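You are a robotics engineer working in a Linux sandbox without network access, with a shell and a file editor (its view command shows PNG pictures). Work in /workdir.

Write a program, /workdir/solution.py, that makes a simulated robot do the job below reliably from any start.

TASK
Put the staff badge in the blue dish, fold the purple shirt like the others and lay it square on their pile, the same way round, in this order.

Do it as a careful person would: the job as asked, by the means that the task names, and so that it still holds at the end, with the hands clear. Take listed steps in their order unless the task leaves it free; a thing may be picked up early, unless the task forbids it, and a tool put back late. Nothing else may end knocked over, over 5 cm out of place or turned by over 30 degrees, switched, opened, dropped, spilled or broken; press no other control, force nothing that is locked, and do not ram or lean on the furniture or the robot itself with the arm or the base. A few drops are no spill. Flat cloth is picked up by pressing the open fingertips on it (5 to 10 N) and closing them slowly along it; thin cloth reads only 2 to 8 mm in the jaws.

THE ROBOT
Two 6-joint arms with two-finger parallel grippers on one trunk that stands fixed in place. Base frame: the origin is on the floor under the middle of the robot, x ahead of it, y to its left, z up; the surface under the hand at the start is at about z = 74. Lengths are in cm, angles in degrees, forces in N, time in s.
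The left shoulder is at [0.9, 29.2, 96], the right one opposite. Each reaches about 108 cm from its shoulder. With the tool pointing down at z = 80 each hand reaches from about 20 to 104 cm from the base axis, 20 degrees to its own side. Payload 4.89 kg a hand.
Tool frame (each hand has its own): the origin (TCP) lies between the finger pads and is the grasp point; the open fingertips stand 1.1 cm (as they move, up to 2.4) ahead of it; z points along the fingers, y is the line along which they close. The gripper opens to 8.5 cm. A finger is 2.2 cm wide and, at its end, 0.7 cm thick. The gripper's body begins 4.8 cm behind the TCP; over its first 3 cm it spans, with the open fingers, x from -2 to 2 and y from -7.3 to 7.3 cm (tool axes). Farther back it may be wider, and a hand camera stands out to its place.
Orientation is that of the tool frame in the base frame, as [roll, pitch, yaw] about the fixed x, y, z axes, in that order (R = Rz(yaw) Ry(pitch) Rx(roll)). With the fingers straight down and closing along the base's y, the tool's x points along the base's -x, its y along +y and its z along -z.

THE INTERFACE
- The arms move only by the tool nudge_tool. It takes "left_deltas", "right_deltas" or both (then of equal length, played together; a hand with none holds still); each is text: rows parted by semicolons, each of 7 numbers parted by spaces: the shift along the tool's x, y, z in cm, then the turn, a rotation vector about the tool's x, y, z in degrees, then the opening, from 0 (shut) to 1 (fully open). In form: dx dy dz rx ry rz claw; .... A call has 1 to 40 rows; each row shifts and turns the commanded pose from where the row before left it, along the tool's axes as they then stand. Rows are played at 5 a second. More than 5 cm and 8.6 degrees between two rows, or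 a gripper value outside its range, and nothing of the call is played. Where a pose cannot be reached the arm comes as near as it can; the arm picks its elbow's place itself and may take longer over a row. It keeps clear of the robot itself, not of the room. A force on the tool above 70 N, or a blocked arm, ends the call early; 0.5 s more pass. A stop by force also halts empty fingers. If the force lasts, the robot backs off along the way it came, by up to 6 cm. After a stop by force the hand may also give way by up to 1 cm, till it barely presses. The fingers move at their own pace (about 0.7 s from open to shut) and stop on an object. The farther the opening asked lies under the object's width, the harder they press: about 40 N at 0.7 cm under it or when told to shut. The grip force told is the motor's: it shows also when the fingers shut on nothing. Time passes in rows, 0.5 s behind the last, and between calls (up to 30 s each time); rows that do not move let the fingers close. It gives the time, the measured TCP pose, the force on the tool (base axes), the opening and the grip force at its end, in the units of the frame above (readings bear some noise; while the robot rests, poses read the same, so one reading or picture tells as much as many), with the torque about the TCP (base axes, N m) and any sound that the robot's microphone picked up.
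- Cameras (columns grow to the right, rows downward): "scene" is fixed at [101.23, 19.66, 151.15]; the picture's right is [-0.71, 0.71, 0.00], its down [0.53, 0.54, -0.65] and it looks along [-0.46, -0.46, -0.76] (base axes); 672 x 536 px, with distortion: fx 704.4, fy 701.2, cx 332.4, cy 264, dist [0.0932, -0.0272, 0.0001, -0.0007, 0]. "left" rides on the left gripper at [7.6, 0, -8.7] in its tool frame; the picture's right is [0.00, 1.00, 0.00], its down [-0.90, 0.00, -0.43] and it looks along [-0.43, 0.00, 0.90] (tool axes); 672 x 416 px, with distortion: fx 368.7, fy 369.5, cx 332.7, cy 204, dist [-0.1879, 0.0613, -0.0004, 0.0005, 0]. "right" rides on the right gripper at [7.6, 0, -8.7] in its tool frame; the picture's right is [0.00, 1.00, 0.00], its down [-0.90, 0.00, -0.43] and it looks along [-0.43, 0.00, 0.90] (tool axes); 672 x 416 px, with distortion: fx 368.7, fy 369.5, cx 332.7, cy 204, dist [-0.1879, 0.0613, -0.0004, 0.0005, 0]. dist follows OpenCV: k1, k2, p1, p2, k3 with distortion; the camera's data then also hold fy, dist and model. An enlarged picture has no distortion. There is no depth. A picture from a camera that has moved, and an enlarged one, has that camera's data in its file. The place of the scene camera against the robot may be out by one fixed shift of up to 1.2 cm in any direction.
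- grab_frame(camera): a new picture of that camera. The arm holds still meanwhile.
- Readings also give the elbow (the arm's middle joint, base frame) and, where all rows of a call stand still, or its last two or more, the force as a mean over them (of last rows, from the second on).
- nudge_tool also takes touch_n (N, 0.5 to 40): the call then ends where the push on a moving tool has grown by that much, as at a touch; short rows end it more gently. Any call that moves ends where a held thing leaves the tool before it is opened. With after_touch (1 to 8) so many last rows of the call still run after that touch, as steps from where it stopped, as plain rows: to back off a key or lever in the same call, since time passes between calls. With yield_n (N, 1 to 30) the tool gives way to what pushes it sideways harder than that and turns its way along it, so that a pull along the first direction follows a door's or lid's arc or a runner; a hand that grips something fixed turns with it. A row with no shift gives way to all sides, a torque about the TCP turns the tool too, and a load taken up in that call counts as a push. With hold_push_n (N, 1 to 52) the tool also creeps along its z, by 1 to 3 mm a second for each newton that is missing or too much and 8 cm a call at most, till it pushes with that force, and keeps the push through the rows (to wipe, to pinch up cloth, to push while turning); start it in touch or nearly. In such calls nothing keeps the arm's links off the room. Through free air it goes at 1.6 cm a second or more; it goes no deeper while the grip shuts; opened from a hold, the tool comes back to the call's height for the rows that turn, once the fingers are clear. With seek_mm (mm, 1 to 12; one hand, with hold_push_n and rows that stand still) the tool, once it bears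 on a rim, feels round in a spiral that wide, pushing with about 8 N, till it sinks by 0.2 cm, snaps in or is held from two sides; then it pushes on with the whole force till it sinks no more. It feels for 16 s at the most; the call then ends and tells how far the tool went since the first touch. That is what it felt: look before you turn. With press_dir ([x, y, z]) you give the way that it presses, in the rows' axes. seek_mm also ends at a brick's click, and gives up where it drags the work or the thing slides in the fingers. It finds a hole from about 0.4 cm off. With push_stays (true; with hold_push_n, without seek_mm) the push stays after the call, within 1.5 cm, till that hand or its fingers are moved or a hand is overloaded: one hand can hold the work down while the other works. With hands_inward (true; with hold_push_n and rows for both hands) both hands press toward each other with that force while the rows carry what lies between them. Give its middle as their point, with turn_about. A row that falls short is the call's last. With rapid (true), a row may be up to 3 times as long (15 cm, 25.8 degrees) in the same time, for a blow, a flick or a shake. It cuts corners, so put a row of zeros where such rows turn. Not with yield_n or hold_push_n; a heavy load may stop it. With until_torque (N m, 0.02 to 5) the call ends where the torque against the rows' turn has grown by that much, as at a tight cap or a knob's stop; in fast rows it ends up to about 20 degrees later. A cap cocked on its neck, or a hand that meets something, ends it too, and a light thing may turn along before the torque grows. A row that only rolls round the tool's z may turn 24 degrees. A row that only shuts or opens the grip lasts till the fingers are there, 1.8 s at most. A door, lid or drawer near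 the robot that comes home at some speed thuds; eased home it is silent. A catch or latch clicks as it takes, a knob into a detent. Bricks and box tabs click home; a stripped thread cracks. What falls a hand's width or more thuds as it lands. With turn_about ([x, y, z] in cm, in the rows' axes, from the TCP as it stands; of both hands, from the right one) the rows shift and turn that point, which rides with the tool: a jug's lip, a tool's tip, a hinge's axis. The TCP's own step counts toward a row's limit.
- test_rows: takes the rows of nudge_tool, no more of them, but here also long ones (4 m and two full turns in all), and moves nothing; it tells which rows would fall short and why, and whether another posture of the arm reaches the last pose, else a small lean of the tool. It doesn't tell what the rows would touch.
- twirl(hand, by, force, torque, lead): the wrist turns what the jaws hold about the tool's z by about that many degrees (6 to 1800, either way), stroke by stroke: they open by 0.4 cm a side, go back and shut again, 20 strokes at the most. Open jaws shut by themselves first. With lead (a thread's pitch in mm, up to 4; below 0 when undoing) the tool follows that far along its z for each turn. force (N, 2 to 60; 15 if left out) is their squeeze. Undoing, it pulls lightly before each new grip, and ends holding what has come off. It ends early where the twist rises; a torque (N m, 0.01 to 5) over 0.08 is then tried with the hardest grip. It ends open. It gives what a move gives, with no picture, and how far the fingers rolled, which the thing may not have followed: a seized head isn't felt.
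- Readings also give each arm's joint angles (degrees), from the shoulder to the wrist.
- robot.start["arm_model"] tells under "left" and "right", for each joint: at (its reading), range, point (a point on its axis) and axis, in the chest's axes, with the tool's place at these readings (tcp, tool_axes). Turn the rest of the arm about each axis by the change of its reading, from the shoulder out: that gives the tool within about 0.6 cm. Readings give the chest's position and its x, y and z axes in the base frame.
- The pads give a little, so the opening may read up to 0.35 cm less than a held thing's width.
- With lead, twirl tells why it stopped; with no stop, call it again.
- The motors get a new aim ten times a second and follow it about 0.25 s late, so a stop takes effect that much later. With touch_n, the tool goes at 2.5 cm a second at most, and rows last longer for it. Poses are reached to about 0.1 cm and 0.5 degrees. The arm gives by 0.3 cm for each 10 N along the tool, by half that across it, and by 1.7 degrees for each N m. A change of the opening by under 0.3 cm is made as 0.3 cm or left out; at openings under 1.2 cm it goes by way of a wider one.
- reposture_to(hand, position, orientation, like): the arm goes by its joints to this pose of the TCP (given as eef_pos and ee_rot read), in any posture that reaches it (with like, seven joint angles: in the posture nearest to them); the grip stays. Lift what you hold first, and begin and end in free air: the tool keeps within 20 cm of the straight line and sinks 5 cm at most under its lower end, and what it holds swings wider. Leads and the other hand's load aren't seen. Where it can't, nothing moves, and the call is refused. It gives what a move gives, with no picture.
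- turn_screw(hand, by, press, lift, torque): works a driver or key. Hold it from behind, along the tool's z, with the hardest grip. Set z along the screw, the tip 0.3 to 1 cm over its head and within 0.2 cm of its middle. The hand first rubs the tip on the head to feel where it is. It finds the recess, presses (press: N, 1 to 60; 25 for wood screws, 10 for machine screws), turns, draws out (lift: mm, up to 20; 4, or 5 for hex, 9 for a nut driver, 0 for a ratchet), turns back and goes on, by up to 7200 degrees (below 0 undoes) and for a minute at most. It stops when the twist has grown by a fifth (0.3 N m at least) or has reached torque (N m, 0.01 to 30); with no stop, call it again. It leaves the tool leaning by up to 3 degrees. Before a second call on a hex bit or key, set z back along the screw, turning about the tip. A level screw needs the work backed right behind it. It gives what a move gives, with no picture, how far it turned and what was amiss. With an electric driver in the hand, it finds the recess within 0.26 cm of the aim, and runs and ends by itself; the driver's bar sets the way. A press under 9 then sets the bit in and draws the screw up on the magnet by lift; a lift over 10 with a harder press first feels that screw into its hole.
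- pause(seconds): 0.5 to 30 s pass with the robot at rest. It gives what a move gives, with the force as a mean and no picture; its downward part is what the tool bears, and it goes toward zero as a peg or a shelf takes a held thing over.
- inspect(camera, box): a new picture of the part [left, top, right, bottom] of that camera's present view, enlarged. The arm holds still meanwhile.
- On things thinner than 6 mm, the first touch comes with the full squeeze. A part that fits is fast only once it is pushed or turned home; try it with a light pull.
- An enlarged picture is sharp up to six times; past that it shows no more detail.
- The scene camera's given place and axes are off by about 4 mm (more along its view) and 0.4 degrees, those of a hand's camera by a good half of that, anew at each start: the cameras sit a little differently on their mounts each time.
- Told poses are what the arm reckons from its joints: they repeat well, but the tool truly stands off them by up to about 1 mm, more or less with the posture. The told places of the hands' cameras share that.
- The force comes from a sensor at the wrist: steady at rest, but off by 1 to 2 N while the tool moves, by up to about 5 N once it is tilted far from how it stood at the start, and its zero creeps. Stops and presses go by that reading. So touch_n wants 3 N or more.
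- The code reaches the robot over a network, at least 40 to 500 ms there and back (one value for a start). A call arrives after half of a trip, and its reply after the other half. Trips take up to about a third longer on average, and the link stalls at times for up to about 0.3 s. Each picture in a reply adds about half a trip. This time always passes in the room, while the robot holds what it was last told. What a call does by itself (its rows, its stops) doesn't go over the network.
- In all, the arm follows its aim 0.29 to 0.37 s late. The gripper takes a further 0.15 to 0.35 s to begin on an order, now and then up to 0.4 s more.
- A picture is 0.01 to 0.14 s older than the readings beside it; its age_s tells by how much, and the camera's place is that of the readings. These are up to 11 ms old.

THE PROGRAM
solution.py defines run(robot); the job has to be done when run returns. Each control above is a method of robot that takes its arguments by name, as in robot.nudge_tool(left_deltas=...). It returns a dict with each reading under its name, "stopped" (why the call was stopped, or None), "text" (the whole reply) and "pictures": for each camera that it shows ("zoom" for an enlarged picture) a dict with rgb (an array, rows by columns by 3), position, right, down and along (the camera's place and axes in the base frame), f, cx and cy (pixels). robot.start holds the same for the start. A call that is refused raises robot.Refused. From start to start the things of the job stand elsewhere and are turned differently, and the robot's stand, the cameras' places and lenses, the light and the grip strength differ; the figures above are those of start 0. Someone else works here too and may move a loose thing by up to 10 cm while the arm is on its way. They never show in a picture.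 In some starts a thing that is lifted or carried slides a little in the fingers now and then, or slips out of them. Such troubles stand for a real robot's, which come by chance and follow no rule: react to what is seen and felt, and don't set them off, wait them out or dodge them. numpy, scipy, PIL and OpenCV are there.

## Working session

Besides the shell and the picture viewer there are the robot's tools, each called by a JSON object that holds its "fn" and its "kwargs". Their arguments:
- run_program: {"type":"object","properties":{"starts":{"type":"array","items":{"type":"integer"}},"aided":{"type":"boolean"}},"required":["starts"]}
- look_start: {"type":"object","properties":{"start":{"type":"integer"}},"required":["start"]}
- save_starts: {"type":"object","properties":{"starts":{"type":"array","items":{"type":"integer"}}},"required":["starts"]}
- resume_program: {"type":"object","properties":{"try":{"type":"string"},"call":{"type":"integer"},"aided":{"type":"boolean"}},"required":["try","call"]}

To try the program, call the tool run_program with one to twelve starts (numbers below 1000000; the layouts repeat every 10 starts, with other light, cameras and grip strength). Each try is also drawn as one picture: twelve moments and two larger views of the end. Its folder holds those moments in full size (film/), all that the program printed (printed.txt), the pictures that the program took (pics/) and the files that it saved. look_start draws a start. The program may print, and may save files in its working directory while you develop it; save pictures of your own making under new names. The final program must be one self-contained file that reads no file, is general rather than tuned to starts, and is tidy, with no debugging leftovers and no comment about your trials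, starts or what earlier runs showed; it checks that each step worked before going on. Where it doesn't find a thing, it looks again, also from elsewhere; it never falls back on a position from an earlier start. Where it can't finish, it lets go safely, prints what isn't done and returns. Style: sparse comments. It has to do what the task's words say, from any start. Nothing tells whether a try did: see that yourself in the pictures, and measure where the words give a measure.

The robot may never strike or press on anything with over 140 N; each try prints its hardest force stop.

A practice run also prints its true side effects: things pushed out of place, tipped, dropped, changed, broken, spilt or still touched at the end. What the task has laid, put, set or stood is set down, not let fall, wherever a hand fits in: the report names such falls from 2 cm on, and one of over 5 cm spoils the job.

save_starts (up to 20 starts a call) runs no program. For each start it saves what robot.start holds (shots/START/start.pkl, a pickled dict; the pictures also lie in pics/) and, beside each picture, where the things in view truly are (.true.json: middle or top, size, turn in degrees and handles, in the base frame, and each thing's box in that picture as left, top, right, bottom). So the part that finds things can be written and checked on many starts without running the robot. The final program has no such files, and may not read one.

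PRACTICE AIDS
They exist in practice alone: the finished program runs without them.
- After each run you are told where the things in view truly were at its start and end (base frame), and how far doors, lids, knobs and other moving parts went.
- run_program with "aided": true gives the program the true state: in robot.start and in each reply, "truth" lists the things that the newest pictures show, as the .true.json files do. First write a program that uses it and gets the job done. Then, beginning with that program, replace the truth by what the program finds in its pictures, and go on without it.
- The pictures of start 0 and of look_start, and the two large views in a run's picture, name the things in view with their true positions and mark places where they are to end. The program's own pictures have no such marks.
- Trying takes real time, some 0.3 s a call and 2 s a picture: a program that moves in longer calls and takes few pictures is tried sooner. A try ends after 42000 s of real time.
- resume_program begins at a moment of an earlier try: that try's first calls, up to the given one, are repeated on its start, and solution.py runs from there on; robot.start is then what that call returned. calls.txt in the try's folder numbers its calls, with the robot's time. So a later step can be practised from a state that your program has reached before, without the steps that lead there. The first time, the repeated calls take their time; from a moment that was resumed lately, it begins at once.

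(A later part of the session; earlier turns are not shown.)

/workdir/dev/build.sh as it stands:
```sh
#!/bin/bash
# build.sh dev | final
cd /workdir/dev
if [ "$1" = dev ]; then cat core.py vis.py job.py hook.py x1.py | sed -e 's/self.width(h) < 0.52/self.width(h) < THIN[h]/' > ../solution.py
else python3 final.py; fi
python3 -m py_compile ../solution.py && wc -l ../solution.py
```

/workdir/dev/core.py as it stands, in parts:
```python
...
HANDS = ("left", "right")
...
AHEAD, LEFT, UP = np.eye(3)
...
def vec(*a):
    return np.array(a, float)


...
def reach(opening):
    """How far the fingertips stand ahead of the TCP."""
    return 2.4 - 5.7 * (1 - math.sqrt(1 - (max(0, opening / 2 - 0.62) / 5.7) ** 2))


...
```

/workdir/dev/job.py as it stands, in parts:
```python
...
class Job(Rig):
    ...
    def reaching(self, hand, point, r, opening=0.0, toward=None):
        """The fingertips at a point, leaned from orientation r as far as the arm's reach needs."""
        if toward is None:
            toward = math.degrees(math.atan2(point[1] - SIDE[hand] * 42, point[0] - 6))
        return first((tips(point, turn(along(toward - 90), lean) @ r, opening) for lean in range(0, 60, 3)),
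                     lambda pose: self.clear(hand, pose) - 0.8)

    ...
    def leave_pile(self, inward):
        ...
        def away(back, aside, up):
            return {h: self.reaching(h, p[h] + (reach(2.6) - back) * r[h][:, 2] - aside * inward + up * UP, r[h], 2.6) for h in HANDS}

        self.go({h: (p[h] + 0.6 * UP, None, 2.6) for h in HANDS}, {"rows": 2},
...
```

```bash
cd /workdir/dev; python3 chk5.py 83 2>&1 | cut -c1-170 | tail -48
```

```text
83 233
    WARN #106 near row 2/3 (2.1 w2 jaw)
#53 t102 r1 edge grasp || l (64.3 -6.9 74.4) w0.30 F(0.0 0.0 0.0) | r (63.7 -46.9 74.4) w0.30 F(0.0 0.0 0.0)
      q (42.7 68.9 90.9 223.4 129.6 -72.5) z(9.4 -0.0 -3.4) y(3.4 0.0 9.4) (-9.5 67.2 125.2 261.2 109.3 -82.7) z(8.1 -4.7 -3.4) y(-3.0 1.7 -9.4)
#55 t107 r1 hem hang || l (68.9 -6.9 141.8) w0.30 F(0.0 0.0 0.0) | r (68.9 -46.9 142.1) w0.30 F(0.0 0.0 0.0)
      q (38.6 26.2 44.5 124.3 122.7 -68.3) z(8.7 -0.0 -5.0) y(5.0 0.0 8.7) (-26.5 -7.7 84.6 134.0 67.2 -104.0) z(8.7 -0.0 -5.0) y(-5.0 -0.0 -8.7)
#56 t111 r1 edge contact || l (69.9 -6.9 129.7) w0.30 F(0.0 0.0 0.0) | r (69.9 -46.9 130.0) w0.30 F(0.0 0.0 0.0)
      q (38.0 23.9 66.1 143.7 122.2 -68.7) z(8.7 -0.0 -5.0) y(5.0 0.0 8.7) (-25.9 -7.5 102.3 152.1 67.8 -103.6) z(8.7 -0.0 -5.0) y(-5.0 -0.0 -8.7)
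#58 t118 r1 hem laid || l (64.5 -6.9 75.8) w0.30 F(0.0 0.0 0.0) | r (64.5 -46.9 75.8) w0.30 F(0.0 0.0 0.0)
      q (40.5 57.3 96.8 201.4 122.1 -63.9) z(8.2 -0.0 -5.7) y(5.7 0.0 8.2) (-28.8 52.1 135.6 239.1 66.7 -107.5) z(8.2 -0.0 -5.7) y(-5.7 -0.0 -8.2)
#61 t122 r1 overhangs (15.7 13.3 11.5 9.7 7.3 5.5 4 4 4) 18.7 || l (48.8 -11.2 91.5) w8.50 F(0.0 0.0 0.0) | r (57.9 -46.9 80.4) w3.00 F(0.0 0.0 0.0)
      q (54.9 34.2 93.0 137.6 134.6 -32.5) z(6.5 3.0 -7.0) y(7.3 0.0 6.8) (-35.3 44.7 148.5 242.5 61.8 -112.1) z(8.2 -0.0 -5.7) y(-5.7 -0.0 -8.2)
#63 t127 r1 rim 24.2 25.8 || l (48.8 4.8 91.5) w8.50 F(0.0 0.0 0.0) | r (70.0 -16.9 106.1) w8.50 F(0.0 0.0 0.0)
      q (44.6 21.2 118.3 159.2 131.9 -46.2) z(6.5 3.0 -7.0) y(7.3 0.0 6.8) (10.1 26.2 67.6 92.7 89.8 10.1) z(-0.2 0.0 -10.0) y(0.0 10.0 0.0)
#65 t137 r1 hooked || l (64.3 -8.3 74.4) w0.30 F(0.0 0.0 0.0) | r (88.2 -4.8 77.1) w4.02 F(0.0 0.0 0.0)
      q (43.6 69.4 88.9 221.6 130.4 108.1) z(9.4 0.0 -3.4) y(-3.4 0.0 -9.4) (17.7 72.1 26.6 99.7 96.6 17.8) z(0.5 -1.0 -9.9) y(0.1 9.9 -1.0)
#68 t147 r1 pressed || l (64.3 -10.3 74.4) w0.30 F(0.0 0.0 0.0) | r (88.3 -4.8 74.1) w4.02 F(0.0 0.0 0.0)
      q (45.0 70.2 85.8 218.8 131.6 108.9) z(9.4 0.0 -3.4) y(-3.4 0.0 -9.4) (17.7 73.7 27.8 102.5 96.6 17.8) z(0.5 -1.0 -9.9) y(0.1 9.9 -1.0)
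#69 t148 r1 corner || l (64.3 -10.3 74.4) w0.30 F(0.0 0.0 0.0) | r (88.3 -4.8 74.0) w0.30 F(0.0 0.0 0.0)
      q (45.0 70.2 85.8 218.8 131.6 108.9) z(9.4 0.0 -3.4) y(-3.4 0.0 -9.4) (17.7 73.6 27.8 102.4 96.6 17.8) z(0.5 -1.0 -9.9) y(0.1 9.9 -1.0)
#74 t157 r1 side hang || l (69.9 -17.4 127.8) w0.30 F(0.0 0.0 0.0) | r (81.8 -37.9 132.5) w0.30 F(0.0 0.0 0.0)
      q (24.2 27.4 71.3 164.5 56.6 -13.9) z(4.7 -8.1 -3.4) y(8.7 5.0 -0.0) (-8.6 33.4 21.9 75.9 85.8 52.2) z(3.6 0.2 -9.3) y(8.1 5.0 3.2)
#78 t166 r1 side laid || l (59.5 -23.5 78.1) w0.30 F(0.0 0.0 0.0) | r (67.3 -46.3 78.9) w0.30 F(0.0 0.0 0.0)
      q (34.0 65.4 90.4 223.7 65.7 -9.5) z(4.7 -8.1 -3.4) y(8.7 5.0 0.0) (-16.6 30.6 103.2 133.8 90.0 43.4) z(0.0 -0.0 -10.0) y(8.7 5.0 0.0)
#80 t173 r1 laid -14.4 (0.0 0.0 0.0 0.0 0.0 0.0 0.0) (35.2 35.2 35.2 35.2 35.2 35.2 35.2) || l (58.3 21.6 106.1) w8.50 F(0.0 0.0 0.0) | r (82.1 -18.2 107.9) w8.50 F(0.0 0
      q (7.5 8.6 90.9 98.4 89.9 7.5) z(-0.2 0.0 -10.0) y(0.0 10.0 0.0) (7.6 47.4 29.7 75.0 89.7 7.6) z(-0.4 -0.0 -10.0) y(0.0 10.0 -0.0)
#81 t173 r1 cross (-14.4 -14.4 -14.4 -14.4 -14.4 -14.4) || l (58.3 21.6 106.1) w8.50 F(0.0 0.0 0.0) | r (82.1 -18.2 107.9) w8.50 F(0.0 0.0 0.0)
      q (7.5 8.6 90.9 98.4 89.9 7.5) z(-0.2 0.0 -10.0) y(0.0 10.0 0.0) (7.6 47.4 29.7 75.0 89.7 7.6) z(-0.4 -0.0 -10.0) y(0.0 10.0 -0.0)
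#84 t182 r1 pressed || l (80.8 -9.5 74.2) w5.25 F(0.0 0.0 0.0) | r (93.4 -31.4 74.1) w5.25 F(0.0 0.0 0.0)
      q (24.0 76.2 22.1 96.5 83.0 143.7) z(-0.8 -1.0 -9.9) y(-8.6 -4.9 1.2) (-0.7 73.0 28.1 97.2 93.7 -120.5) z(-0.7 -0.6 -10.0) y(-8.6 -5.0 0.9)
#87 t185 r1 crease {right:4.2, left:4.2} || l (78.5 -10.8 74.0) w0.30 F(0.0 0.0 0.0) | r (91.1 -32.7 73.9) w0.30 F(0.0 0.0 0.0)
      q (25.4 72.4 29.6 100.5 82.9 145.1) z(-0.8 -1.0 -9.9) y(-8.6 -4.9 1.2) (-1.6 67.2 39.9 103.2 93.7 -121.4) z(-0.7 -0.6 -10.0) y(-8.6 -5.0 0.9)
#88 t187 r1 raised || l (76.7 -11.8 80.0) w0.30 F(0.0 0.0 0.0) | r (89.4 -33.7 79.9) w0.30 F(0.0 0.0 0.0)
      q (26.4 67.3 31.2 97.0 82.9 146.2) z(-0.8 -1.0 -9.9) y(-8.6 -4.9 1.2) (-2.3 60.3 44.6 101.1 93.8 -122.1) z(-0.7 -0.6 -10.0) y(-8.6 -5.0 0.9)
#92 t191 r1 lifted || l (68.4 -17.1 109.9) w0.30 F(0.0 0.0 0.0) | r (76.9 -40.4 109.9) w0.30 F(0.0 0.0 0.0)
      q (33.8 47.7 28.6 88.1 88.0 144.0) z(1.5 -1.4 -9.8) y(-9.3 -3.5 -0.9) (-8.7 33.0 49.0 77.5 92.4 -118.6) z(-0.8 -0.3 -10.0) y(-9.4 -3.4 0.9)
#97 t200 r1 swung || l (95.4 9.9 124.4) w0.30 F(0.0 0.0 0.0) | r (70.6 9.3 124.4) w0.30 F(0.0 0.0 0.0)
      q (6.6 47.6 23.5 111.4 71.9 11.3) z(5.7 -3.8 -7.3) y(1.5 9.2 -3.6) (18.6 40.1 26.3 78.2 56.8 20.8) z(-0.1 5.7 -8.2) y(-0.2 8.2 5.7)
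#104 t213 r1 draped || l (94.0 4.0 79.5) w0.30 F(0.0 0.0 0.0) | r (69.2 3.4 79.5) w0.30 F(0.0 0.0 0.0)
      q (22.5 77.7 19.5 111.0 116.8 27.1) z(3.7 3.3 -8.7) y(-1.9 9.4 2.8) (9.0 49.6 91.9 152.1 35.7 13.1) z(-0.2 8.2 -5.7) y(-0.1 5.7 8.2)
    WARN #106 near row 2/3 (2.1 w2 jaw)
CHECK nothing
    final None
#113 t233 r2 end || l (54.9 15.6 87.4) w8.50 F(0.0 0.0 0.0) | r (58.0 -25.0 103.9) w8.50 F(0.0 0.0 0.0)
      q (34.2 46.2 126.1 233.6 138.9 -73.6) z(9.0 3.0 -3.2) y(3.3 0.0 9.4) (3.9 6.6 96.7 103.3 90.0 3.9) z(-0.0 -0.0 -10.0) y(0.0 10.0 -0.0)
```

```bash
cd /workdir/dev; python3 - <<'EOF'
s=open('job.py').read()
a='''            return {h: self.reaching(h, p[h] + (reach(2.6) - back) * r[h][:, 2] - aside * inward + up * UP, r[h], 2.6) for h in HANDS}
'''
b='''            shift = vec(-up / 2, 0, up) - aside * inward
            return {h: self.reaching(h, p[h] + (reach(2.6) - back) * r[h][:, 2] + shift, r[h], 2.6) for h in HANDS}
'''
assert a in s
open('job.py','w').write(s.replace(a,b))
EOF
./build.sh dev; python3 chk5.py 2>&1 | cut -c1-170 | grep -v -E "#(33|36|39|48|58|59) " | grep -v '^$'
```

```text
1233 ../solution.py
80 231
81 244
82 230
83 233
84 232
85 232
86 231
87 244
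88 232
89 235
93 233
96 241
```

{"fn": "run_program", "kwargs": {"starts": [80,81,82,83,84,85,86,87,88,89,93,96], "aided": true}}

```text
start 80: the program ran to its end; ended at 267 s after 113 calls; force stops 0; side effects: none; picture: runs/023_start80/film.png
truly, at the start (base frame, cm): staff badge middle [69.8, -3.2, 74.8], turned -46.0 degrees; dish top [75.6, -47.1, 74.4], turned -110.0 degrees; purple work shirt middle [84.8, -19.8, 77.7], its own corners (two of the hem, then the upper outer ends) [[75.0, -23.8, 74.2], [84.3, -16.5, 74.3], [75.7, -8.5, 74.1], [80.0, -25.5, 74.1]], the middle of its top edge [95.5, -9.6, 74.2], 14% lying open; blue dish middle [75.6, -47.1, 75.2], turned -110.0 degrees; folded purple shirt middle [79.7, 28.9, 76.9], turned -89.0 degrees; folded purple shirt middle [81.5, 28.2, 74.9], turned -91.0 degrees
truly, at the end (base frame, cm): staff badge middle [75.6, -47.2, 75.2], turned -110.0 degrees; dish top [75.6, -47.1, 74.4], turned -110.0 degrees; purple work shirt middle [77.5, 29.7, 79.3], its own corners (two of the hem, then the upper outer ends) [[88.7, 32.9, 78.2], [91.6, 28.9, 78.6], [85.6, 36.4, 78.9], [81.7, 28.6, 78.0]], the middle of its top edge [96.8, 28.8, 78.1], 27% lying open; folded purple shirt middle [79.7, 28.9, 76.9], turned -89.0 degrees; folded purple shirt middle [81.5, 28.2, 74.9], turned -91.0 degrees; blue dish middle [75.6, -47.1, 75.2], turned -110.0 degrees; yellow tray middle [83.5, 55.5, 75.7], turned -90.0 degrees
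5.9) w8.53 F(0.2 -0.1 0.2)
    SLOW #66 352 s
#66 t158 r5468 hooked || l (59.5 3.9 74.7) w0.43 F(-1.0 1.5 5.7) | r (83.6 6.7 77.2) w4.00 F(0.0 -0.7 -0.1)
#67 t160 r5668 pressed || l (59.5 3.9 74.7) w0.43 F(-1.0 1.5 5.5) | r (83.7 6.8 74.5) w4.03 F(-0.6 0.0 5.5)
#68 t162 r5803 corner || l (59.5 3.9 74.7) w0.43 F(-0.9 1.7 5.5) | r (83.8 6.6 74.7) w0.37 F(-0.5 -3.1 9.2)
    true own ((55.8 8.0 73.3) (58.5 -36.7 71.8) (70.7 -34.0 74.1) (70.2 10.1 75.3)) neck (56.9 -13.6 65.7) top 78.3
#73 t172 r6581 side hang || l (65.1 -2.4 129.6) w0.40 F(-3.2 0.3 1.0) | r (77.1 -23.2 131.7) w0.25 F(-0.8 0.6 -0.6)
#77 t182 r7200 side laid || l (53.0 -9.4 78.3) w0.40 F(-2.5 0.4 2.1) | r (63.2 -31.3 78.7) w0.25 F(0.2 0.0 0.5)
#80 t189 r7471 laid -13.4 (1.2 0.0 -0.8 -1.0 -1.0 -0.4 -0.2) (34.6 35.8 35.9 35.8 33.4 30.1 18.5) || l (53.4 36.6 105.9) w8.53 F(0.3 -0.1 -0.3) | r (77.4 -3.3 107.7) w8.49 F(-0.2 -0.3 -0.2)
    true own ((58.2 -10.2 58.1) (64.3 3.9 74.2) (62.6 -8.4 74.1) (62.4 -7.2 76.2)) neck (64.9 3.9 76.4) top 78.9
#81 t189 r7474 cross (-13.4 -13.5 -13.2 -12.7 -12.8 -12.6) || l (53.4 36.6 105.9) w8.53 F(0.3 -0.1 -0.3) | r (77.4 -3.3 107.7) w8.49 F(-0.2 -0.3 -0.2)
#84 t202 r7856 pressed || l (76.2 6.6 74.5) w5.21 F(-0.7 -0.1 5.2) | r (87.1 -16.3 74.5) w5.24 F(-1.5 -0.4 5.3)
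    SLOW #86 558 s
#87 t208 r8872 crease {right:4.2, left:4.2} || l (74.0 5.2 74.7) w0.65 F(3.0 -0.8 12.6) | r (84.8 -17.6 74.7) w0.68 F(-1.7 0.5 12.9)
#88 t210 r9069 raised || l (72.1 4.2 80.0) w0.65 F(0.3 -0.5 -0.5) | r (83.0 -18.7 80.0) w0.68 F(-0.6 0.4 -0.5)
    true own ((58.9 -9.6 57.2) (64.1 4.0 74.2) (62.1 -8.4 74.1) (61.3 -7.2 76.1)) neck (64.5 3.1 76.2) top 82.9
#92 t217 r9691 lifted || l (63.1 -1.6 110.7) w0.65 F(0.0 0.4 -1.2) | r (71.5 -24.8 110.7) w0.68 F(0.0 -0.1 -0.6)
#96 t226 r10378 swung || l (90.1 25.2 124.4) w0.59 F(-2.0 1.0 0.5) | r (65.4 24.4 124.5) w0.65 F(0.1 1.9 0.3)
#103 t242 r11245 draped || l (88.6 19.0 79.5) w0.59 F(0.4 0.8 0.1) | r (64.0 18.3 79.5) w0.65 F(-1.9 3.1 1.1)
#108 t252 r11394 top ((79.1 29.5) 38.0 28.2 0.0 0.9) ((79.1 29.5) 37.6 27.9 1.3 0.9) ((78.8 28.9) 35.4 27.4 1.6 0.9) (75.3 28.4) (74.9 29.4) || l (71.5 29.0 115.6) w8.53 F(0.1 -0.7 -0.6) | r (58.0 -24.6 104.2) w8.53 F(-0.1 0.2 0.3)
    true own ((88.7 32.9 78.2) (91.6 28.9 78.6) (85.6 36.4 78.9) (81.7 28.6 78.0)) neck (96.8 28.8 78.1) top 84.1
    final {'centre': [77.5, 29.7, 79.3], 'top_z': 84.1}
#113 t267 r11422 end || l (49.6 30.5 87.5) w8.53 F(-2.1 1.7 1.9) | r (58.0 -25.0 104.0) w8.53 F(-0.2 0.3 0.3)

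start 81: the simulator could not run this start; take another

start 82: the program ran to its end; ended at 229 s after 113 calls; force stops 0; side effects: none; picture: runs/023_start82/film.png
truly, at the start (base frame, cm): staff badge middle [76.8, -7.5, 74.8], turned -28.0 degrees; dish top [82.4, -46.5, 74.4], turned -69.0 degrees; purple work shirt middle [89.8, -24.8, 77.7], its own corners (two of the hem, then the upper outer ends) [[80.0, -28.8, 74.2], [89.3, -21.5, 74.3], [80.7, -13.5, 74.1], [85.0, -30.5, 74.1]], the middle of its top edge [100.5, -14.6, 74.2], 14% lying open; blue dish middle [82.4, -46.5, 75.2], turned -69.0 degrees; folded purple shirt middle [84.7, 23.9, 76.9], turned -89.0 degrees
truly, at the end (base frame, cm): staff badge middle [82.3, -46.7, 75.2], turned -69.0 degrees; dish top [82.4, -46.5, 74.4], turned -69.0 degrees; purple work shirt middle [82.4, 25.6, 79.2], its own corners (two of the hem, then the upper outer ends) [[95.2, 27.0, 78.1], [98.0, 20.2, 78.0], [89.5, 32.7, 79.4], [86.4, 22.7, 78.0]], the middle of its top edge [100.5, 24.7, 78.1], 27% lying open; folded purple shirt middle [84.7, 23.9, 76.9], turned -89.0 degrees; folded purple shirt middle [86.5, 23.2, 74.9], turned -91.0 degrees; blue dish middle [82.4, -46.5, 75.2], turned -69.0 degrees; yellow tray middle [88.5, 50.5, 75.7], turned -90.0 degrees
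 -0.4 0.3)
#66 t137 r5036 hooked || l (64.4 0.6 74.6) w0.60 F(-2.2 -2.2 3.5) | r (88.6 5.3 77.4) w4.04 F(-0.9 -0.3 -0.3)
#67 t140 r5232 pressed || l (64.4 0.6 74.6) w0.60 F(-2.1 -2.2 3.2) | r (88.6 5.4 74.6) w4.04 F(-1.3 -0.2 4.9)
#68 t141 r5385 corner || l (64.4 0.6 74.6) w0.60 F(-2.5 -2.1 3.2) | r (88.7 5.3 74.7) w0.40 F(-1.3 -1.3 5.7)
    true own ((60.2 4.9 72.6) (63.1 -37.8 70.7) (75.5 -34.0 74.1) (72.2 7.2 74.1)) neck (61.5 -15.3 66.9) top 78.1
#73 t149 r5999 side hang || l (70.1 -7.3 128.6) w0.56 F(-2.0 0.9 -0.9) | r (82.1 -28.0 132.5) w0.36 F(-1.1 0.2 -1.7)
#77 t159 r6686 side laid || l (58.9 -13.7 78.2) w0.56 F(-1.3 1.6 0.1) | r (67.5 -36.3 78.8) w0.36 F(-0.2 -0.3 0.2)
#80 t165 r6883 laid -12.3 (1.1 0.2 -0.4 -0.6 -0.6 -0.4 0.1) (33.3 34.0 34.6 35.9 35.0 29.5 17.5) || l (58.4 31.9 106.0) w8.52 F(0.3 0.0 -0.3) | r (80.6 -8.2 108.3) w8.52 F(-0.1 -0.5 -0.3)
    true own ((63.8 -15.0 56.1) (72.8 2.4 74.2) (70.8 -11.6 74.1) (71.0 -14.4 76.8)) neck (66.1 2.4 74.2) top 78.4
#81 t165 r6885 cross (-12.5 -12.4 -12.1 -12.0 -12.1 -12.2) || l (58.4 31.9 106.0) w8.52 F(0.3 0.0 -0.3) | r (80.6 -8.2 108.3) w8.52 F(-0.1 -0.5 -0.3)
#84 t175 r7287 pressed || l (80.4 2.6 74.5) w5.28 F(1.0 0.6 4.2) | r (91.6 -20.1 74.7) w5.28 F(-0.4 -0.4 9.4)
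#87 t180 r7797 crease {right:4.2, left:4.2} || l (78.3 1.3 74.7) w0.72 F(3.7 1.3 10.7) | r (89.4 -21.4 74.8) w0.85 F(2.4 0.1 14.0)
#88 t182 r7940 raised || l (76.4 0.3 80.0) w0.64 F(0.8 0.7 -1.0) | r (87.6 -22.5 79.9) w0.75 F(-0.6 -0.4 -0.5)
    true own ((64.6 -13.6 54.6) (72.4 2.5 74.4) (69.8 -11.7 74.1) (69.0 -14.7 76.7)) neck (65.6 2.7 74.4) top 82.9
    SLOW #90 452 s
    SLOW #91 363 s
#92 t188 r8885 lifted || l (67.5 -5.4 110.7) w0.64 F(0.4 0.3 -1.1) | r (75.9 -28.7 110.6) w0.75 F(0.1 0.0 -0.5)
#96 t195 r9540 swung || l (95.2 20.3 124.9) w0.64 F(-2.9 -0.1 -0.8) | r (70.6 19.7 125.0) w0.68 F(-0.4 -0.8 -1.5)
#103 t209 r10651 draped || l (93.8 14.2 79.9) w0.64 F(-0.9 -0.2 0.1) | r (69.1 13.7 79.9) w0.68 F(-0.6 -0.1 -0.7)
#108 t217 r10795 top ((83.3 24.8) 35.9 29.2 2.0 0.9) ((83.2 25.0) 36.2 28.0 0.9 0.9) ((84.0 24.1) 35.2 27.4 1.3 0.9) (79.5 22.6) (80.0 24.5) || l (76.6 24.1 115.5) w8.52 F(0.6 0.5 -0.2) | r (62.9 -26.7 104.2) w8.52 F(-0.2 -0.1 0.1)
    true own ((95.2 27.0 78.1) (98.0 20.2 78.0) (89.5 32.7 79.4) (86.4 22.7 78.0)) neck (100.5 24.7 78.1) top 81.5
    final {'centre': [82.4, 25.6, 79.2], 'top_z': 81.5}
#113 t229 r10828 end || l (54.7 25.9 87.9) w8.52 F(-4.1 -1.5 0.6) | r (57.9 -25.0 103.9) w8.52 F(-0.4 -0.7 0.4)

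start 83: the program ran to its end; ended at 252 s after 116 calls; force stops 0; side effects: none; picture: runs/023_start83/film.png
truly, at the start (base frame, cm): staff badge middle [76.8, -11.8, 74.8], turned -6.0 degrees; dish top [90.5, -54.2, 74.4], turned -88.0 degrees; purple work shirt middle [89.8, -34.8, 77.7], its own corners (two of the hem, then the upper outer ends) [[80.0, -38.8, 74.2], [89.3, -31.5, 74.3], [80.7, -23.5, 74.1], [85.0, -40.5, 74.1]], the middle of its top edge [100.5, -24.6, 74.2], 14% lying open
truly, at the end (base frame, cm): staff badge middle [90.7, -54.3, 75.2], turned -87.0 degrees; dish top [90.5, -54.2, 74.4], turned -88.0 degrees; purple work shirt middle [83.6, 15.8, 79.1], its own corners (two of the hem, then the upper outer ends) [[95.8, 21.0, 78.1], [98.1, 14.1, 78.1], [90.0, 25.7, 78.8], [87.4, 15.9, 78.0]], the middle of its top edge [102.0, 11.7, 78.2], 29% lying open; folded purple shirt middle [84.7, 13.9, 76.9], turned -89.0 degrees; folded purple shirt middle [86.5, 13.2, 74.9], turned -91.0 degrees
3.9 2.1 4.7) | r (88.2 -5.1 77.0) w4.00 F(-0.1 -0.5 1.0)
#69 t156 r6118 pressed || l (64.5 -10.3 74.5) w0.43 F(3.9 2.5 4.8) | r (88.2 -5.1 74.3) w4.03 F(-1.3 -1.0 8.1)
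#70 t158 r6300 corner || l (64.5 -10.3 74.5) w0.43 F(4.0 2.5 5.2) | r (88.2 -5.1 74.4) w0.31 F(-0.2 -1.6 9.3)
    true own ((61.7 -4.9 72.8) (60.5 -47.7 73.9) (73.0 -46.3 74.1) (73.6 -3.5 74.1)) neck (63.0 -26.3 66.9) top 78.2
#75 t167 r6816 side hang || l (69.8 -17.4 127.6) w0.40 F(3.9 4.2 -2.1) | r (81.6 -37.7 132.0) w0.31 F(0.0 -0.2 -1.0)
#79 t176 r7402 side laid || l (59.9 -23.1 78.1) w0.40 F(3.9 4.0 -1.5) | r (67.6 -45.6 78.9) w0.28 F(0.2 0.0 0.3)
#82 t183 r7647 laid -14.9 (-0.0 -0.4 -0.4 -0.3 -0.1 0.1 0.5) (35.1 35.7 36.3 36.1 35.5 29.4 17.9) || l (58.5 21.6 105.8) w8.53 F(-0.2 -0.3 0.2) | r (82.2 -18.0 107.9) w8.53 F(-0.3 -0.3 0.3)
    true own ((64.3 -25.9 59.6) (69.8 -12.4 74.2) (70.5 -24.3 74.1) (74.6 -23.8 76.6)) neck (68.6 -8.1 74.2) top 77.7
#83 t183 r7649 cross (-14.9 -15.0 -14.8 -14.6 -14.4 -14.5) || l (58.5 21.6 105.8) w8.53 F(-0.2 -0.3 0.2) | r (82.2 -18.0 107.9) w8.53 F(-0.3 -0.3 0.3)
    SLOW #86 368 s
#86 t195 r8132 pressed || l (81.2 -9.5 74.5) w5.36 F(-0.1 0.4 7.1) | r (93.7 -31.6 74.5) w5.24 F(-1.3 -1.4 8.1)
    SLOW #87 336 s
    SLOW #88 393 s
#89 t200 r9048 crease {right:4.2, left:4.2} || l (79.0 -10.8 74.7) w0.71 F(3.1 0.7 13.1) | r (91.6 -32.7 74.6) w0.81 F(1.3 3.3 14.3)
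#90 t202 r9211 raised || l (77.1 -11.9 79.9) w0.59 F(0.5 -0.4 -0.6) | r (89.8 -33.8 79.8) w0.71 F(-1.2 0.9 -0.2)
    true own ((64.4 -26.2 59.4) (69.5 -12.6 74.2) (70.3 -24.4 74.1) (74.2 -23.8 76.5)) neck (68.4 -8.1 74.4) top 82.7
#94 t207 r9682 lifted || l (69.0 -17.2 110.6) w0.59 F(0.9 -0.3 -1.4) | r (77.5 -40.4 110.7) w0.71 F(-0.1 -0.2 -0.1)
#99 t216 r10361 swung || l (95.7 9.4 125.4) w0.59 F(0.7 1.6 -1.4) | r (71.0 8.9 125.3) w0.68 F(1.1 -1.6 -1.9)
#106 t230 r11082 draped || l (94.2 4.1 80.5) w0.53 F(0.5 0.5 0.9) | r (69.5 3.6 80.6) w0.68 F(0.3 -2.0 -0.5)
#111 t239 r11231 top ((85.1 15.0) 37.5 28.8 0.0 0.9) ((85.1 15.1) 37.8 28.4 -0.8 0.9) ((84.1 13.8) 34.7 26.9 1.2 0.9) None (80.3 12.9) || l (75.1 13.8 115.7) w8.53 F(0.0 0.0 -0.5) | r (63.0 -36.9 103.9) w8.49 F(-0.5 0.0 -0.3)
CHECK it does not lie the same way round
    true own ((95.8 21.0 78.1) (98.1 14.1 78.1) (90.0 25.7 78.8) (87.4 15.9 78.0)) neck (102.0 11.7 78.2) top 81.5
    final {'centre': [83.6, 15.8, 79.1], 'top_z': 81.5}
#116 t251 r11265 end || l (55.0 15.6 88.5) w8.53 F(2.7 2.4 0.8) | r (57.9 -25.1 103.9) w8.49 F(-0.3 0.0 -0.1)

start 84: the program ran to its end; ended at 228 s after 113 calls; force stops 0; side effects: none; picture: runs/023_start84/film.png
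truly, at the start (base frame, cm): staff badge middle [66.2, -13.0, 74.8], turned -9.0 degrees; dish top [85.0, -55.2, 74.4], turned -58.0 degrees; purple work shirt middle [84.8, -29.8, 77.7], its own corners (two of the hem, then the upper outer ends) [[75.0, -33.8, 74.2], [84.3, -26.5, 74.3], [75.7, -18.5, 74.1], [80.0, -35.5, 74.1]], the middle of its top edge [95.5, -19.6, 74.2], 14% lying open
truly, at the end (base frame, cm): staff badge middle [85.0, -55.2, 75.2], turned -58.0 degrees; dish top [85.0, -55.2, 74.4], turned -58.0 degrees; purple work shirt middle [78.2, 19.8, 79.1], its own corners (two of the hem, then the upper outer ends) [[91.9, 23.8, 78.1], [92.1, 17.4, 78.1], [85.6, 26.1, 79.8], [82.6, 15.8, 78.0]], the middle of its top edge [96.9, 20.3, 78.1], 28% lying open; folded purple shirt middle [79.7, 18.9, 76.9], turned -89.0 degrees; folded purple shirt middle [81.5, 18.2, 74.9], turned -91.0 degrees; yellow tray middle [83.5, 45.5, 75.7], turned -90.0 degrees
13.4 106.0) w8.52 F(0.2 0.5 -0.3)
#66 t141 r4897 hooked || l (59.3 -6.0 74.5) w0.72 F(0.5 -3.6 -0.1) | r (82.7 -0.1 77.1) w4.04 F(0.2 0.9 0.4)
#67 t143 r5074 pressed || l (59.3 -6.0 74.5) w0.72 F(0.4 -3.5 0.0) | r (82.7 -0.2 74.3) w4.08 F(-0.2 0.1 4.9)
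#68 t144 r5223 corner || l (59.3 -6.0 74.5) w0.72 F(0.5 -2.9 0.0) | r (82.8 -0.3 74.4) w0.43 F(0.3 -0.2 6.6)
    true own ((54.6 -1.9 73.8) (57.7 -44.4 72.0) (68.5 -43.5 74.1) (65.7 1.1 76.8)) neck (57.2 -21.3 66.1) top 77.8
#73 t152 r5855 side hang || l (65.0 -12.5 128.5) w0.65 F(-3.6 -2.1 -1.5) | r (76.5 -32.5 133.6) w0.40 F(0.1 1.4 -1.6)
#77 t162 r6548 side laid || l (54.0 -18.6 78.2) w0.68 F(-3.1 -0.6 -0.2) | r (61.2 -41.3 79.0) w0.36 F(0.7 1.1 0.4)
#80 t168 r6745 laid -14.8 (1.3 -0.2 -1.4 -1.7 -2.0 -1.7 -1.2) (33.8 34.3 34.9 35.0 34.0 33.0 21.5) || l (53.3 26.6 106.1) w8.52 F(-0.5 -0.2 0.8) | r (77.1 -12.9 107.9) w8.47 F(0.4 0.4 0.3)
    true own ((58.4 -16.9 57.8) (67.2 -6.2 74.1) (65.5 -17.1 74.1) (63.4 -20.8 75.9)) neck (65.5 -7.2 75.8) top 78.2
#81 t168 r6746 cross (-14.8 -14.9 -14.3 -13.7 -13.4 -13.0) || l (53.3 26.6 106.1) w8.52 F(-0.5 -0.2 0.8) | r (77.1 -12.9 107.9) w8.47 F(0.4 0.4 0.3)
#84 t178 r7018 pressed || l (77.3 -3.9 74.5) w6.24 F(-1.3 0.5 5.5) | r (87.6 -27.1 74.5) w5.33 F(0.0 1.2 8.6)
#87 t182 r7450 crease {right:4.2, left:5.0} || l (74.9 -5.4 74.6) w0.79 F(2.5 1.4 13.2) | r (85.4 -28.4 74.8) w0.76 F(1.7 1.6 15.1)
#88 t183 r7549 raised || l (72.9 -6.4 79.8) w0.72 F(0.1 0.4 0.3) | r (83.5 -29.5 80.0) w0.72 F(0.4 1.1 -0.3)
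    true own ((58.8 -16.2 57.3) (67.0 -6.3 74.1) (65.1 -17.2 74.1) (62.5 -20.7 75.9)) neck (65.2 -7.6 75.5) top 83.5
#92 t188 r8042 lifted || l (63.8 -12.3 110.3) w0.72 F(-0.5 0.4 -0.3) | r (72.2 -35.5 110.7) w0.72 F(0.0 0.7 -0.4)
    SLOW #93 341 s
#96 t195 r9072 swung || l (90.4 14.7 124.3) w0.72 F(-2.2 -0.5 0.2) | r (65.8 14.1 124.7) w0.68 F(0.1 -0.1 -1.3)
#103 t209 r10348 draped || l (89.1 9.5 79.8) w0.72 F(1.3 -0.6 0.0) | r (64.4 8.5 79.8) w0.68 F(-0.5 0.4 -1.5)
#108 t216 r10568 top ((79.6 19.6) 36.5 28.0 0.0 0.9) ((79.6 19.6) 36.4 27.8 0.3 0.9) ((79.1 18.9) 34.9 27.2 1.4 0.9) (75.3 17.9) (75.2 18.0) || l (71.6 18.8 115.6) w8.52 F(-0.9 -0.2 0.8) | r (58.1 -33.2 104.2) w8.52 F(0.5 0.8 0.2)
    true own ((91.9 23.8 78.1) (92.1 17.4 78.1) (85.6 26.1 79.8) (82.6 15.8 78.0)) neck (96.9 20.3 78.1) top 81.6
    final {'centre': [78.2, 19.8, 79.1], 'top_z': 81.6}
#113 t228 r10604 end || l (50.0 20.5 87.9) w8.52 F(0.5 -3.2 -1.1) | r (58.0 -25.0 103.9) w8.52 F(0.9 0.8 0.1)

start 85: the program ran to its end; ended at 266 s after 113 calls; force stops 0; side effects: none; picture: runs/023_start85/film.png
truly, at the start (base frame, cm): staff badge middle [69.8, -4.0, 74.8], turned -6.0 degrees; dish top [84.7, -45.4, 74.4], turned -66.0 degrees; purple work shirt middle [84.8, -19.8, 77.7], its own corners (two of the hem, then the upper outer ends) [[75.0, -23.8, 74.2], [84.3, -16.5, 74.3], [75.7, -8.5, 74.1], [80.0, -25.5, 74.1]], the middle of its top edge [95.5, -9.6, 74.2], 14% lying open
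truly, at the end (base frame, cm): staff badge middle [84.8, -45.5, 75.2], turned -66.0 degrees; dish top [84.7, -45.4, 74.4], turned -66.0 degrees; purple work shirt middle [78.0, 30.3, 79.2], its own corners (two of the hem, then the upper outer ends) [[91.7, 31.9, 78.1], [92.7, 26.6, 78.1], [84.0, 36.7, 78.9], [83.3, 27.9, 78.0]], the middle of its top edge [96.0, 29.9, 78.1], 27% lying open; folded purple shirt middle [79.7, 28.9, 76.9], turned -89.0 degrees; folded purple shirt middle [81.5, 28.2, 74.9], turned -91.0 degrees; yellow tray middle [83.5, 55.5, 75.7], turned -90.0 degrees
8.51 F(-0.2 0.4 0.6)
#66 t157 r5559 hooked || l (59.5 3.4 74.5) w0.48 F(1.4 3.1 1.6) | r (83.2 8.5 77.2) w4.00 F(-1.1 0.1 0.8)
#67 t159 r5719 pressed || l (59.5 3.4 74.5) w0.48 F(1.0 3.1 1.5) | r (83.2 8.5 74.5) w4.03 F(-0.9 -0.3 5.6)
#68 t161 r5857 corner || l (59.4 3.4 74.6) w0.48 F(1.2 3.1 1.5) | r (83.2 8.4 74.6) w0.41 F(-0.4 -2.5 8.5)
    true own ((56.0 8.7 72.1) (57.6 -35.5 71.3) (68.5 -36.0 74.1) (69.1 12.5 74.8)) neck (56.3 -11.5 66.4) top 78.0
#73 t171 r6541 side hang || l (65.0 -2.0 128.1) w0.44 F(3.0 2.1 -4.4) | r (76.7 -22.5 132.4) w0.33 F(-0.6 0.8 -0.4)
#77 t181 r7119 side laid || l (54.4 -8.3 78.2) w0.44 F(3.2 3.3 -3.2) | r (62.4 -30.7 78.9) w0.33 F(0.2 0.9 0.6)
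#80 t189 r7390 laid -15.4 (-0.8 -1.3 -1.7 -1.9 -1.9 -1.9 -1.6) (33.7 34.1 35.0 36.3 35.2 33.4 21.3) || l (53.5 36.8 106.1) w8.47 F(-0.8 0.2 0.2) | r (77.2 -2.8 108.0) w8.51 F(0.2 -0.1 0.5)
    true own ((58.3 -9.7 58.1) (68.5 5.4 74.2) (68.6 -6.9 74.1) (70.7 -8.4 76.4)) neck (63.8 6.0 74.2) top 78.5
#81 t189 r7393 cross (-15.4 -15.4 -14.8 -14.3 -14.1 -14.0) || l (53.5 36.8 106.1) w8.47 F(-0.8 0.2 0.2) | r (77.2 -2.8 108.0) w8.51 F(0.2 -0.1 0.5)
#84 t201 r7684 pressed || l (78.0 6.1 74.4) w5.25 F(-0.7 1.1 4.4) | r (89.7 -16.4 74.4) w5.33 F(0.3 -0.1 5.1)
    SLOW #86 352 s
    SLOW #87 359 s
#87 t206 r8536 crease {right:4.2, left:4.2} || l (75.8 4.7 74.7) w0.81 F(1.1 -1.2 11.6) | r (87.4 -17.7 74.7) w0.89 F(1.7 0.7 13.2)
#88 t208 r8800 raised || l (73.9 3.7 80.0) w0.78 F(-0.1 0.2 0.1) | r (85.6 -18.7 80.0) w0.70 F(-0.5 1.0 -0.2)
    true own ((58.3 -9.7 58.0) (68.8 5.7 74.2) (68.5 -6.9 74.1) (70.6 -8.4 76.4)) neck (63.4 6.2 74.4) top 82.8
    SLOW #90 339 s
#92 t215 r9455 lifted || l (65.3 -1.9 110.6) w0.78 F(-0.1 0.3 -0.6) | r (73.8 -25.1 110.7) w0.70 F(-0.3 0.9 -0.8)
#96 t226 r10310 swung || l (90.7 25.1 124.4) w0.70 F(0.3 1.3 -2.3) | r (65.9 24.7 124.4) w0.67 F(0.7 0.3 0.8)
#103 t242 r11150 draped || l (89.2 19.3 79.7) w0.70 F(-2.6 1.5 2.3) | r (64.5 18.7 79.6) w0.67 F(0.2 1.9 2.1)
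#108 t251 r11344 top ((79.0 29.8) 35.5 28.2 0.0 0.9) ((79.2 29.8) 35.5 27.5 1.2 0.9) ((79.2 29.2) 34.9 27.1 1.4 0.9) (75.7 30.8) (75.3 30.1) || l (71.9 29.1 115.6) w8.51 F(-0.4 0.1 0.0) | r (58.1 -23.5 104.1) w8.51 F(0.3 0.6 0.2)
    true own ((91.7 31.9 78.1) (92.7 26.6 78.1) (84.0 36.7 78.9) (83.3 27.9 78.0)) neck (96.0 29.9 78.1) top 81.7
    final {'centre': [78.0, 30.3, 79.2], 'top_z': 81.7}
#113 t265 r11371 end || l (50.0 30.9 87.6) w8.51 F(-1.1 3.7 0.3) | r (58.0 -24.9 104.0) w8.51 F(-0.7 1.2 0.5)

start 86: the program ran to its end; ended at 246 s after 113 calls; force stops 0; side effects: none; picture: runs/023_start86/film.png
truly, at the start (base frame, cm): staff badge middle [75.8, -9.6, 74.8], turned -33.0 degrees; dish top [77.6, -58.3, 74.4], turned -86.0 degrees; purple work shirt middle [84.8, -29.8, 77.7], its own corners (two of the hem, then the upper outer ends) [[75.0, -33.8, 74.2], [84.3, -26.5, 74.3], [75.7, -18.5, 74.1], [80.0, -35.5, 74.1]], the middle of its top edge [95.5, -19.6, 74.2], 14% lying open; blue dish middle [77.6, -58.3, 75.2], turned -86.0 degrees
truly, at the end (base frame, cm): staff badge middle [77.6, -58.4, 75.2], turned -87.0 degrees; dish top [77.6, -58.3, 74.4], turned -86.0 degrees; purple work shirt middle [79.0, 20.5, 79.1], its own corners (two of the hem, then the upper outer ends) [[93.0, 23.4, 78.1], [92.6, 17.8, 78.1], [84.5, 28.1, 78.9], [85.5, 16.4, 78.0]], the middle of its top edge [97.4, 18.8, 78.1], 27% lying open; folded purple shirt middle [79.7, 18.9, 76.9], turned -89.0 degrees; folded purple shirt middle [81.5, 18.2, 74.9], turned -91.0 degrees; yellow tray middle [83.5, 45.5, 75.7], turned -90.0 degrees
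F(0.3 0.2 -0.4)
#66 t145 r5005 hooked || l (59.4 -8.2 74.4) w0.55 F(-3.4 -4.2 -2.8) | r (83.9 -1.6 77.0) w3.91 F(-0.6 -0.2 -0.1)
#67 t148 r5243 pressed || l (59.4 -8.2 74.4) w0.55 F(-3.2 -4.3 -3.1) | r (83.8 -1.5 74.2) w3.96 F(-1.0 -0.2 5.6)
#68 t149 r5425 corner || l (59.4 -8.2 74.4) w0.55 F(-3.1 -3.9 -2.8) | r (83.8 -1.6 74.3) w0.44 F(0.1 -1.1 6.9)
    true own ((55.6 -2.4 72.1) (57.8 -46.2 73.1) (69.5 -42.3 74.1) (67.6 1.1 74.1)) neck (56.7 -24.2 66.4) top 78.4
#73 t158 r6046 side hang || l (65.0 -12.2 127.2) w0.48 F(-0.7 -3.8 -2.7) | r (77.0 -33.1 133.1) w0.39 F(-1.2 1.0 -0.2)
#77 t170 r6810 side laid || l (55.1 -18.0 78.1) w0.48 F(-0.2 -3.5 -2.2) | r (61.9 -41.8 79.0) w0.39 F(0.3 1.3 -0.9)
#80 t176 r7084 laid -15.7 (0.9 -0.3 -1.1 -1.2 -1.2 -1.4 -1.4) (35.0 36.0 37.5 36.6 36.4 32.9 20.7) || l (53.3 26.7 106.0) w8.51 F(0.4 -0.4 -0.3) | r (77.2 -13.2 107.9) w8.51 F(-0.6 0.8 -1.0)
    true own ((58.9 -17.9 57.6) (67.2 -6.7 74.2) (68.1 -19.2 74.1) (65.2 -20.2 76.5)) neck (63.7 -2.3 74.2) top 77.7
#81 t176 r7086 cross (-16.0 -15.6 -14.7 -14.0 -13.5 -13.2) || l (53.3 26.7 106.0) w8.51 F(0.4 -0.4 -0.3) | r (77.2 -13.2 107.9) w8.51 F(-0.6 0.8 -1.0)
#84 t186 r7358 pressed || l (77.8 -4.9 74.4) w5.24 F(1.4 1.0 4.8) | r (88.5 -28.0 74.5) w5.29 F(0.2 0.6 5.1)
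#87 t191 r7808 crease {right:4.2, left:4.2} || l (75.6 -6.2 74.7) w0.69 F(3.4 1.9 11.9) | r (86.3 -29.3 74.7) w0.69 F(2.0 1.2 12.2)
#88 t193 r7975 raised || l (73.7 -7.2 80.0) w0.64 F(0.8 0.1 -0.2) | r (84.4 -30.4 79.9) w0.64 F(0.0 0.9 -2.0)
    true own ((59.5 -17.4 56.7) (66.6 -6.9 74.2) (67.2 -19.6 74.1) (63.6 -20.5 76.6)) neck (63.3 -2.4 74.5) top 82.7
    SLOW #90 379 s
#92 t198 r8824 lifted || l (64.6 -13.0 110.7) w0.64 F(0.4 -0.3 -1.8) | r (73.1 -36.4 110.6) w0.64 F(-0.8 0.1 -1.8)
#96 t206 r9539 swung || l (90.5 14.9 124.5) w0.64 F(-2.4 -1.2 -2.5) | r (65.6 14.4 124.6) w0.60 F(1.1 -0.8 -1.5)
#103 t222 r10733 draped || l (88.9 9.1 79.7) w0.60 F(0.0 0.6 0.0) | r (64.1 8.7 79.7) w0.60 F(0.8 -0.3 0.4)
#108 t230 r10880 top ((79.9 20.0) 37.0 28.8 -0.6 0.9) ((80.0 20.0) 37.0 28.3 -0.3 0.9) ((79.0 19.0) 35.2 27.2 1.1 0.9) (76.2 19.0) (75.0 18.2) || l (71.7 19.0 115.6) w8.51 F(1.4 0.1 0.3) | r (57.9 -34.3 104.0) w8.51 F(0.0 0.5 -0.5)
    true own ((93.0 23.4 78.1) (92.6 17.8 78.1) (84.5 28.1 78.9) (85.5 16.4 78.0)) neck (97.4 18.8 78.1) top 81.3
    final {'centre': [79.0, 20.5, 79.1], 'top_z': 81.3}
#113 t245 r10916 end || l (49.9 20.6 87.6) w8.51 F(-2.8 -3.5 -2.3) | r (58.0 -24.9 104.0) w8.51 F(0.0 0.0 -0.3)

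start 87: the program ran to its end; ended at 268 s after 131 calls; force stops 0; side effects: none; picture: runs/023_start87/film.png
truly, at the start (base frame, cm): staff badge middle [72.7, -4.9, 74.8], turned -2.0 degrees; dish top [90.7, -51.1, 74.4], turned -86.0 degrees; purple work shirt middle [89.8, -24.8, 77.7], its own corners (two of the hem, then the upper outer ends) [[80.0, -28.8, 74.2], [89.3, -21.5, 74.3], [80.7, -13.5, 74.1], [85.0, -30.5, 74.1]], the middle of its top edge [100.5, -14.6, 74.2], 14% lying open
truly, at the end (base frame, cm): staff badge middle [90.7, -51.1, 75.2], turned -86.0 degrees; dish top [90.7, -51.1, 74.4], turned -86.0 degrees; purple work shirt middle [82.7, 24.7, 79.0], its own corners (two of the hem, then the upper outer ends) [[98.5, 29.5, 78.1], [96.8, 22.6, 78.1], [89.3, 31.4, 78.9], [88.0, 21.4, 78.0]], the middle of its top edge [100.4, 24.6, 78.1], 28% lying open; folded purple shirt middle [84.7, 23.9, 76.9], turned -89.0 degrees; folded purple shirt middle [86.5, 23.2, 74.9], turned -91.0 degrees; yellow tray middle [88.5, 50.5, 75.7], turned -90.0 degrees
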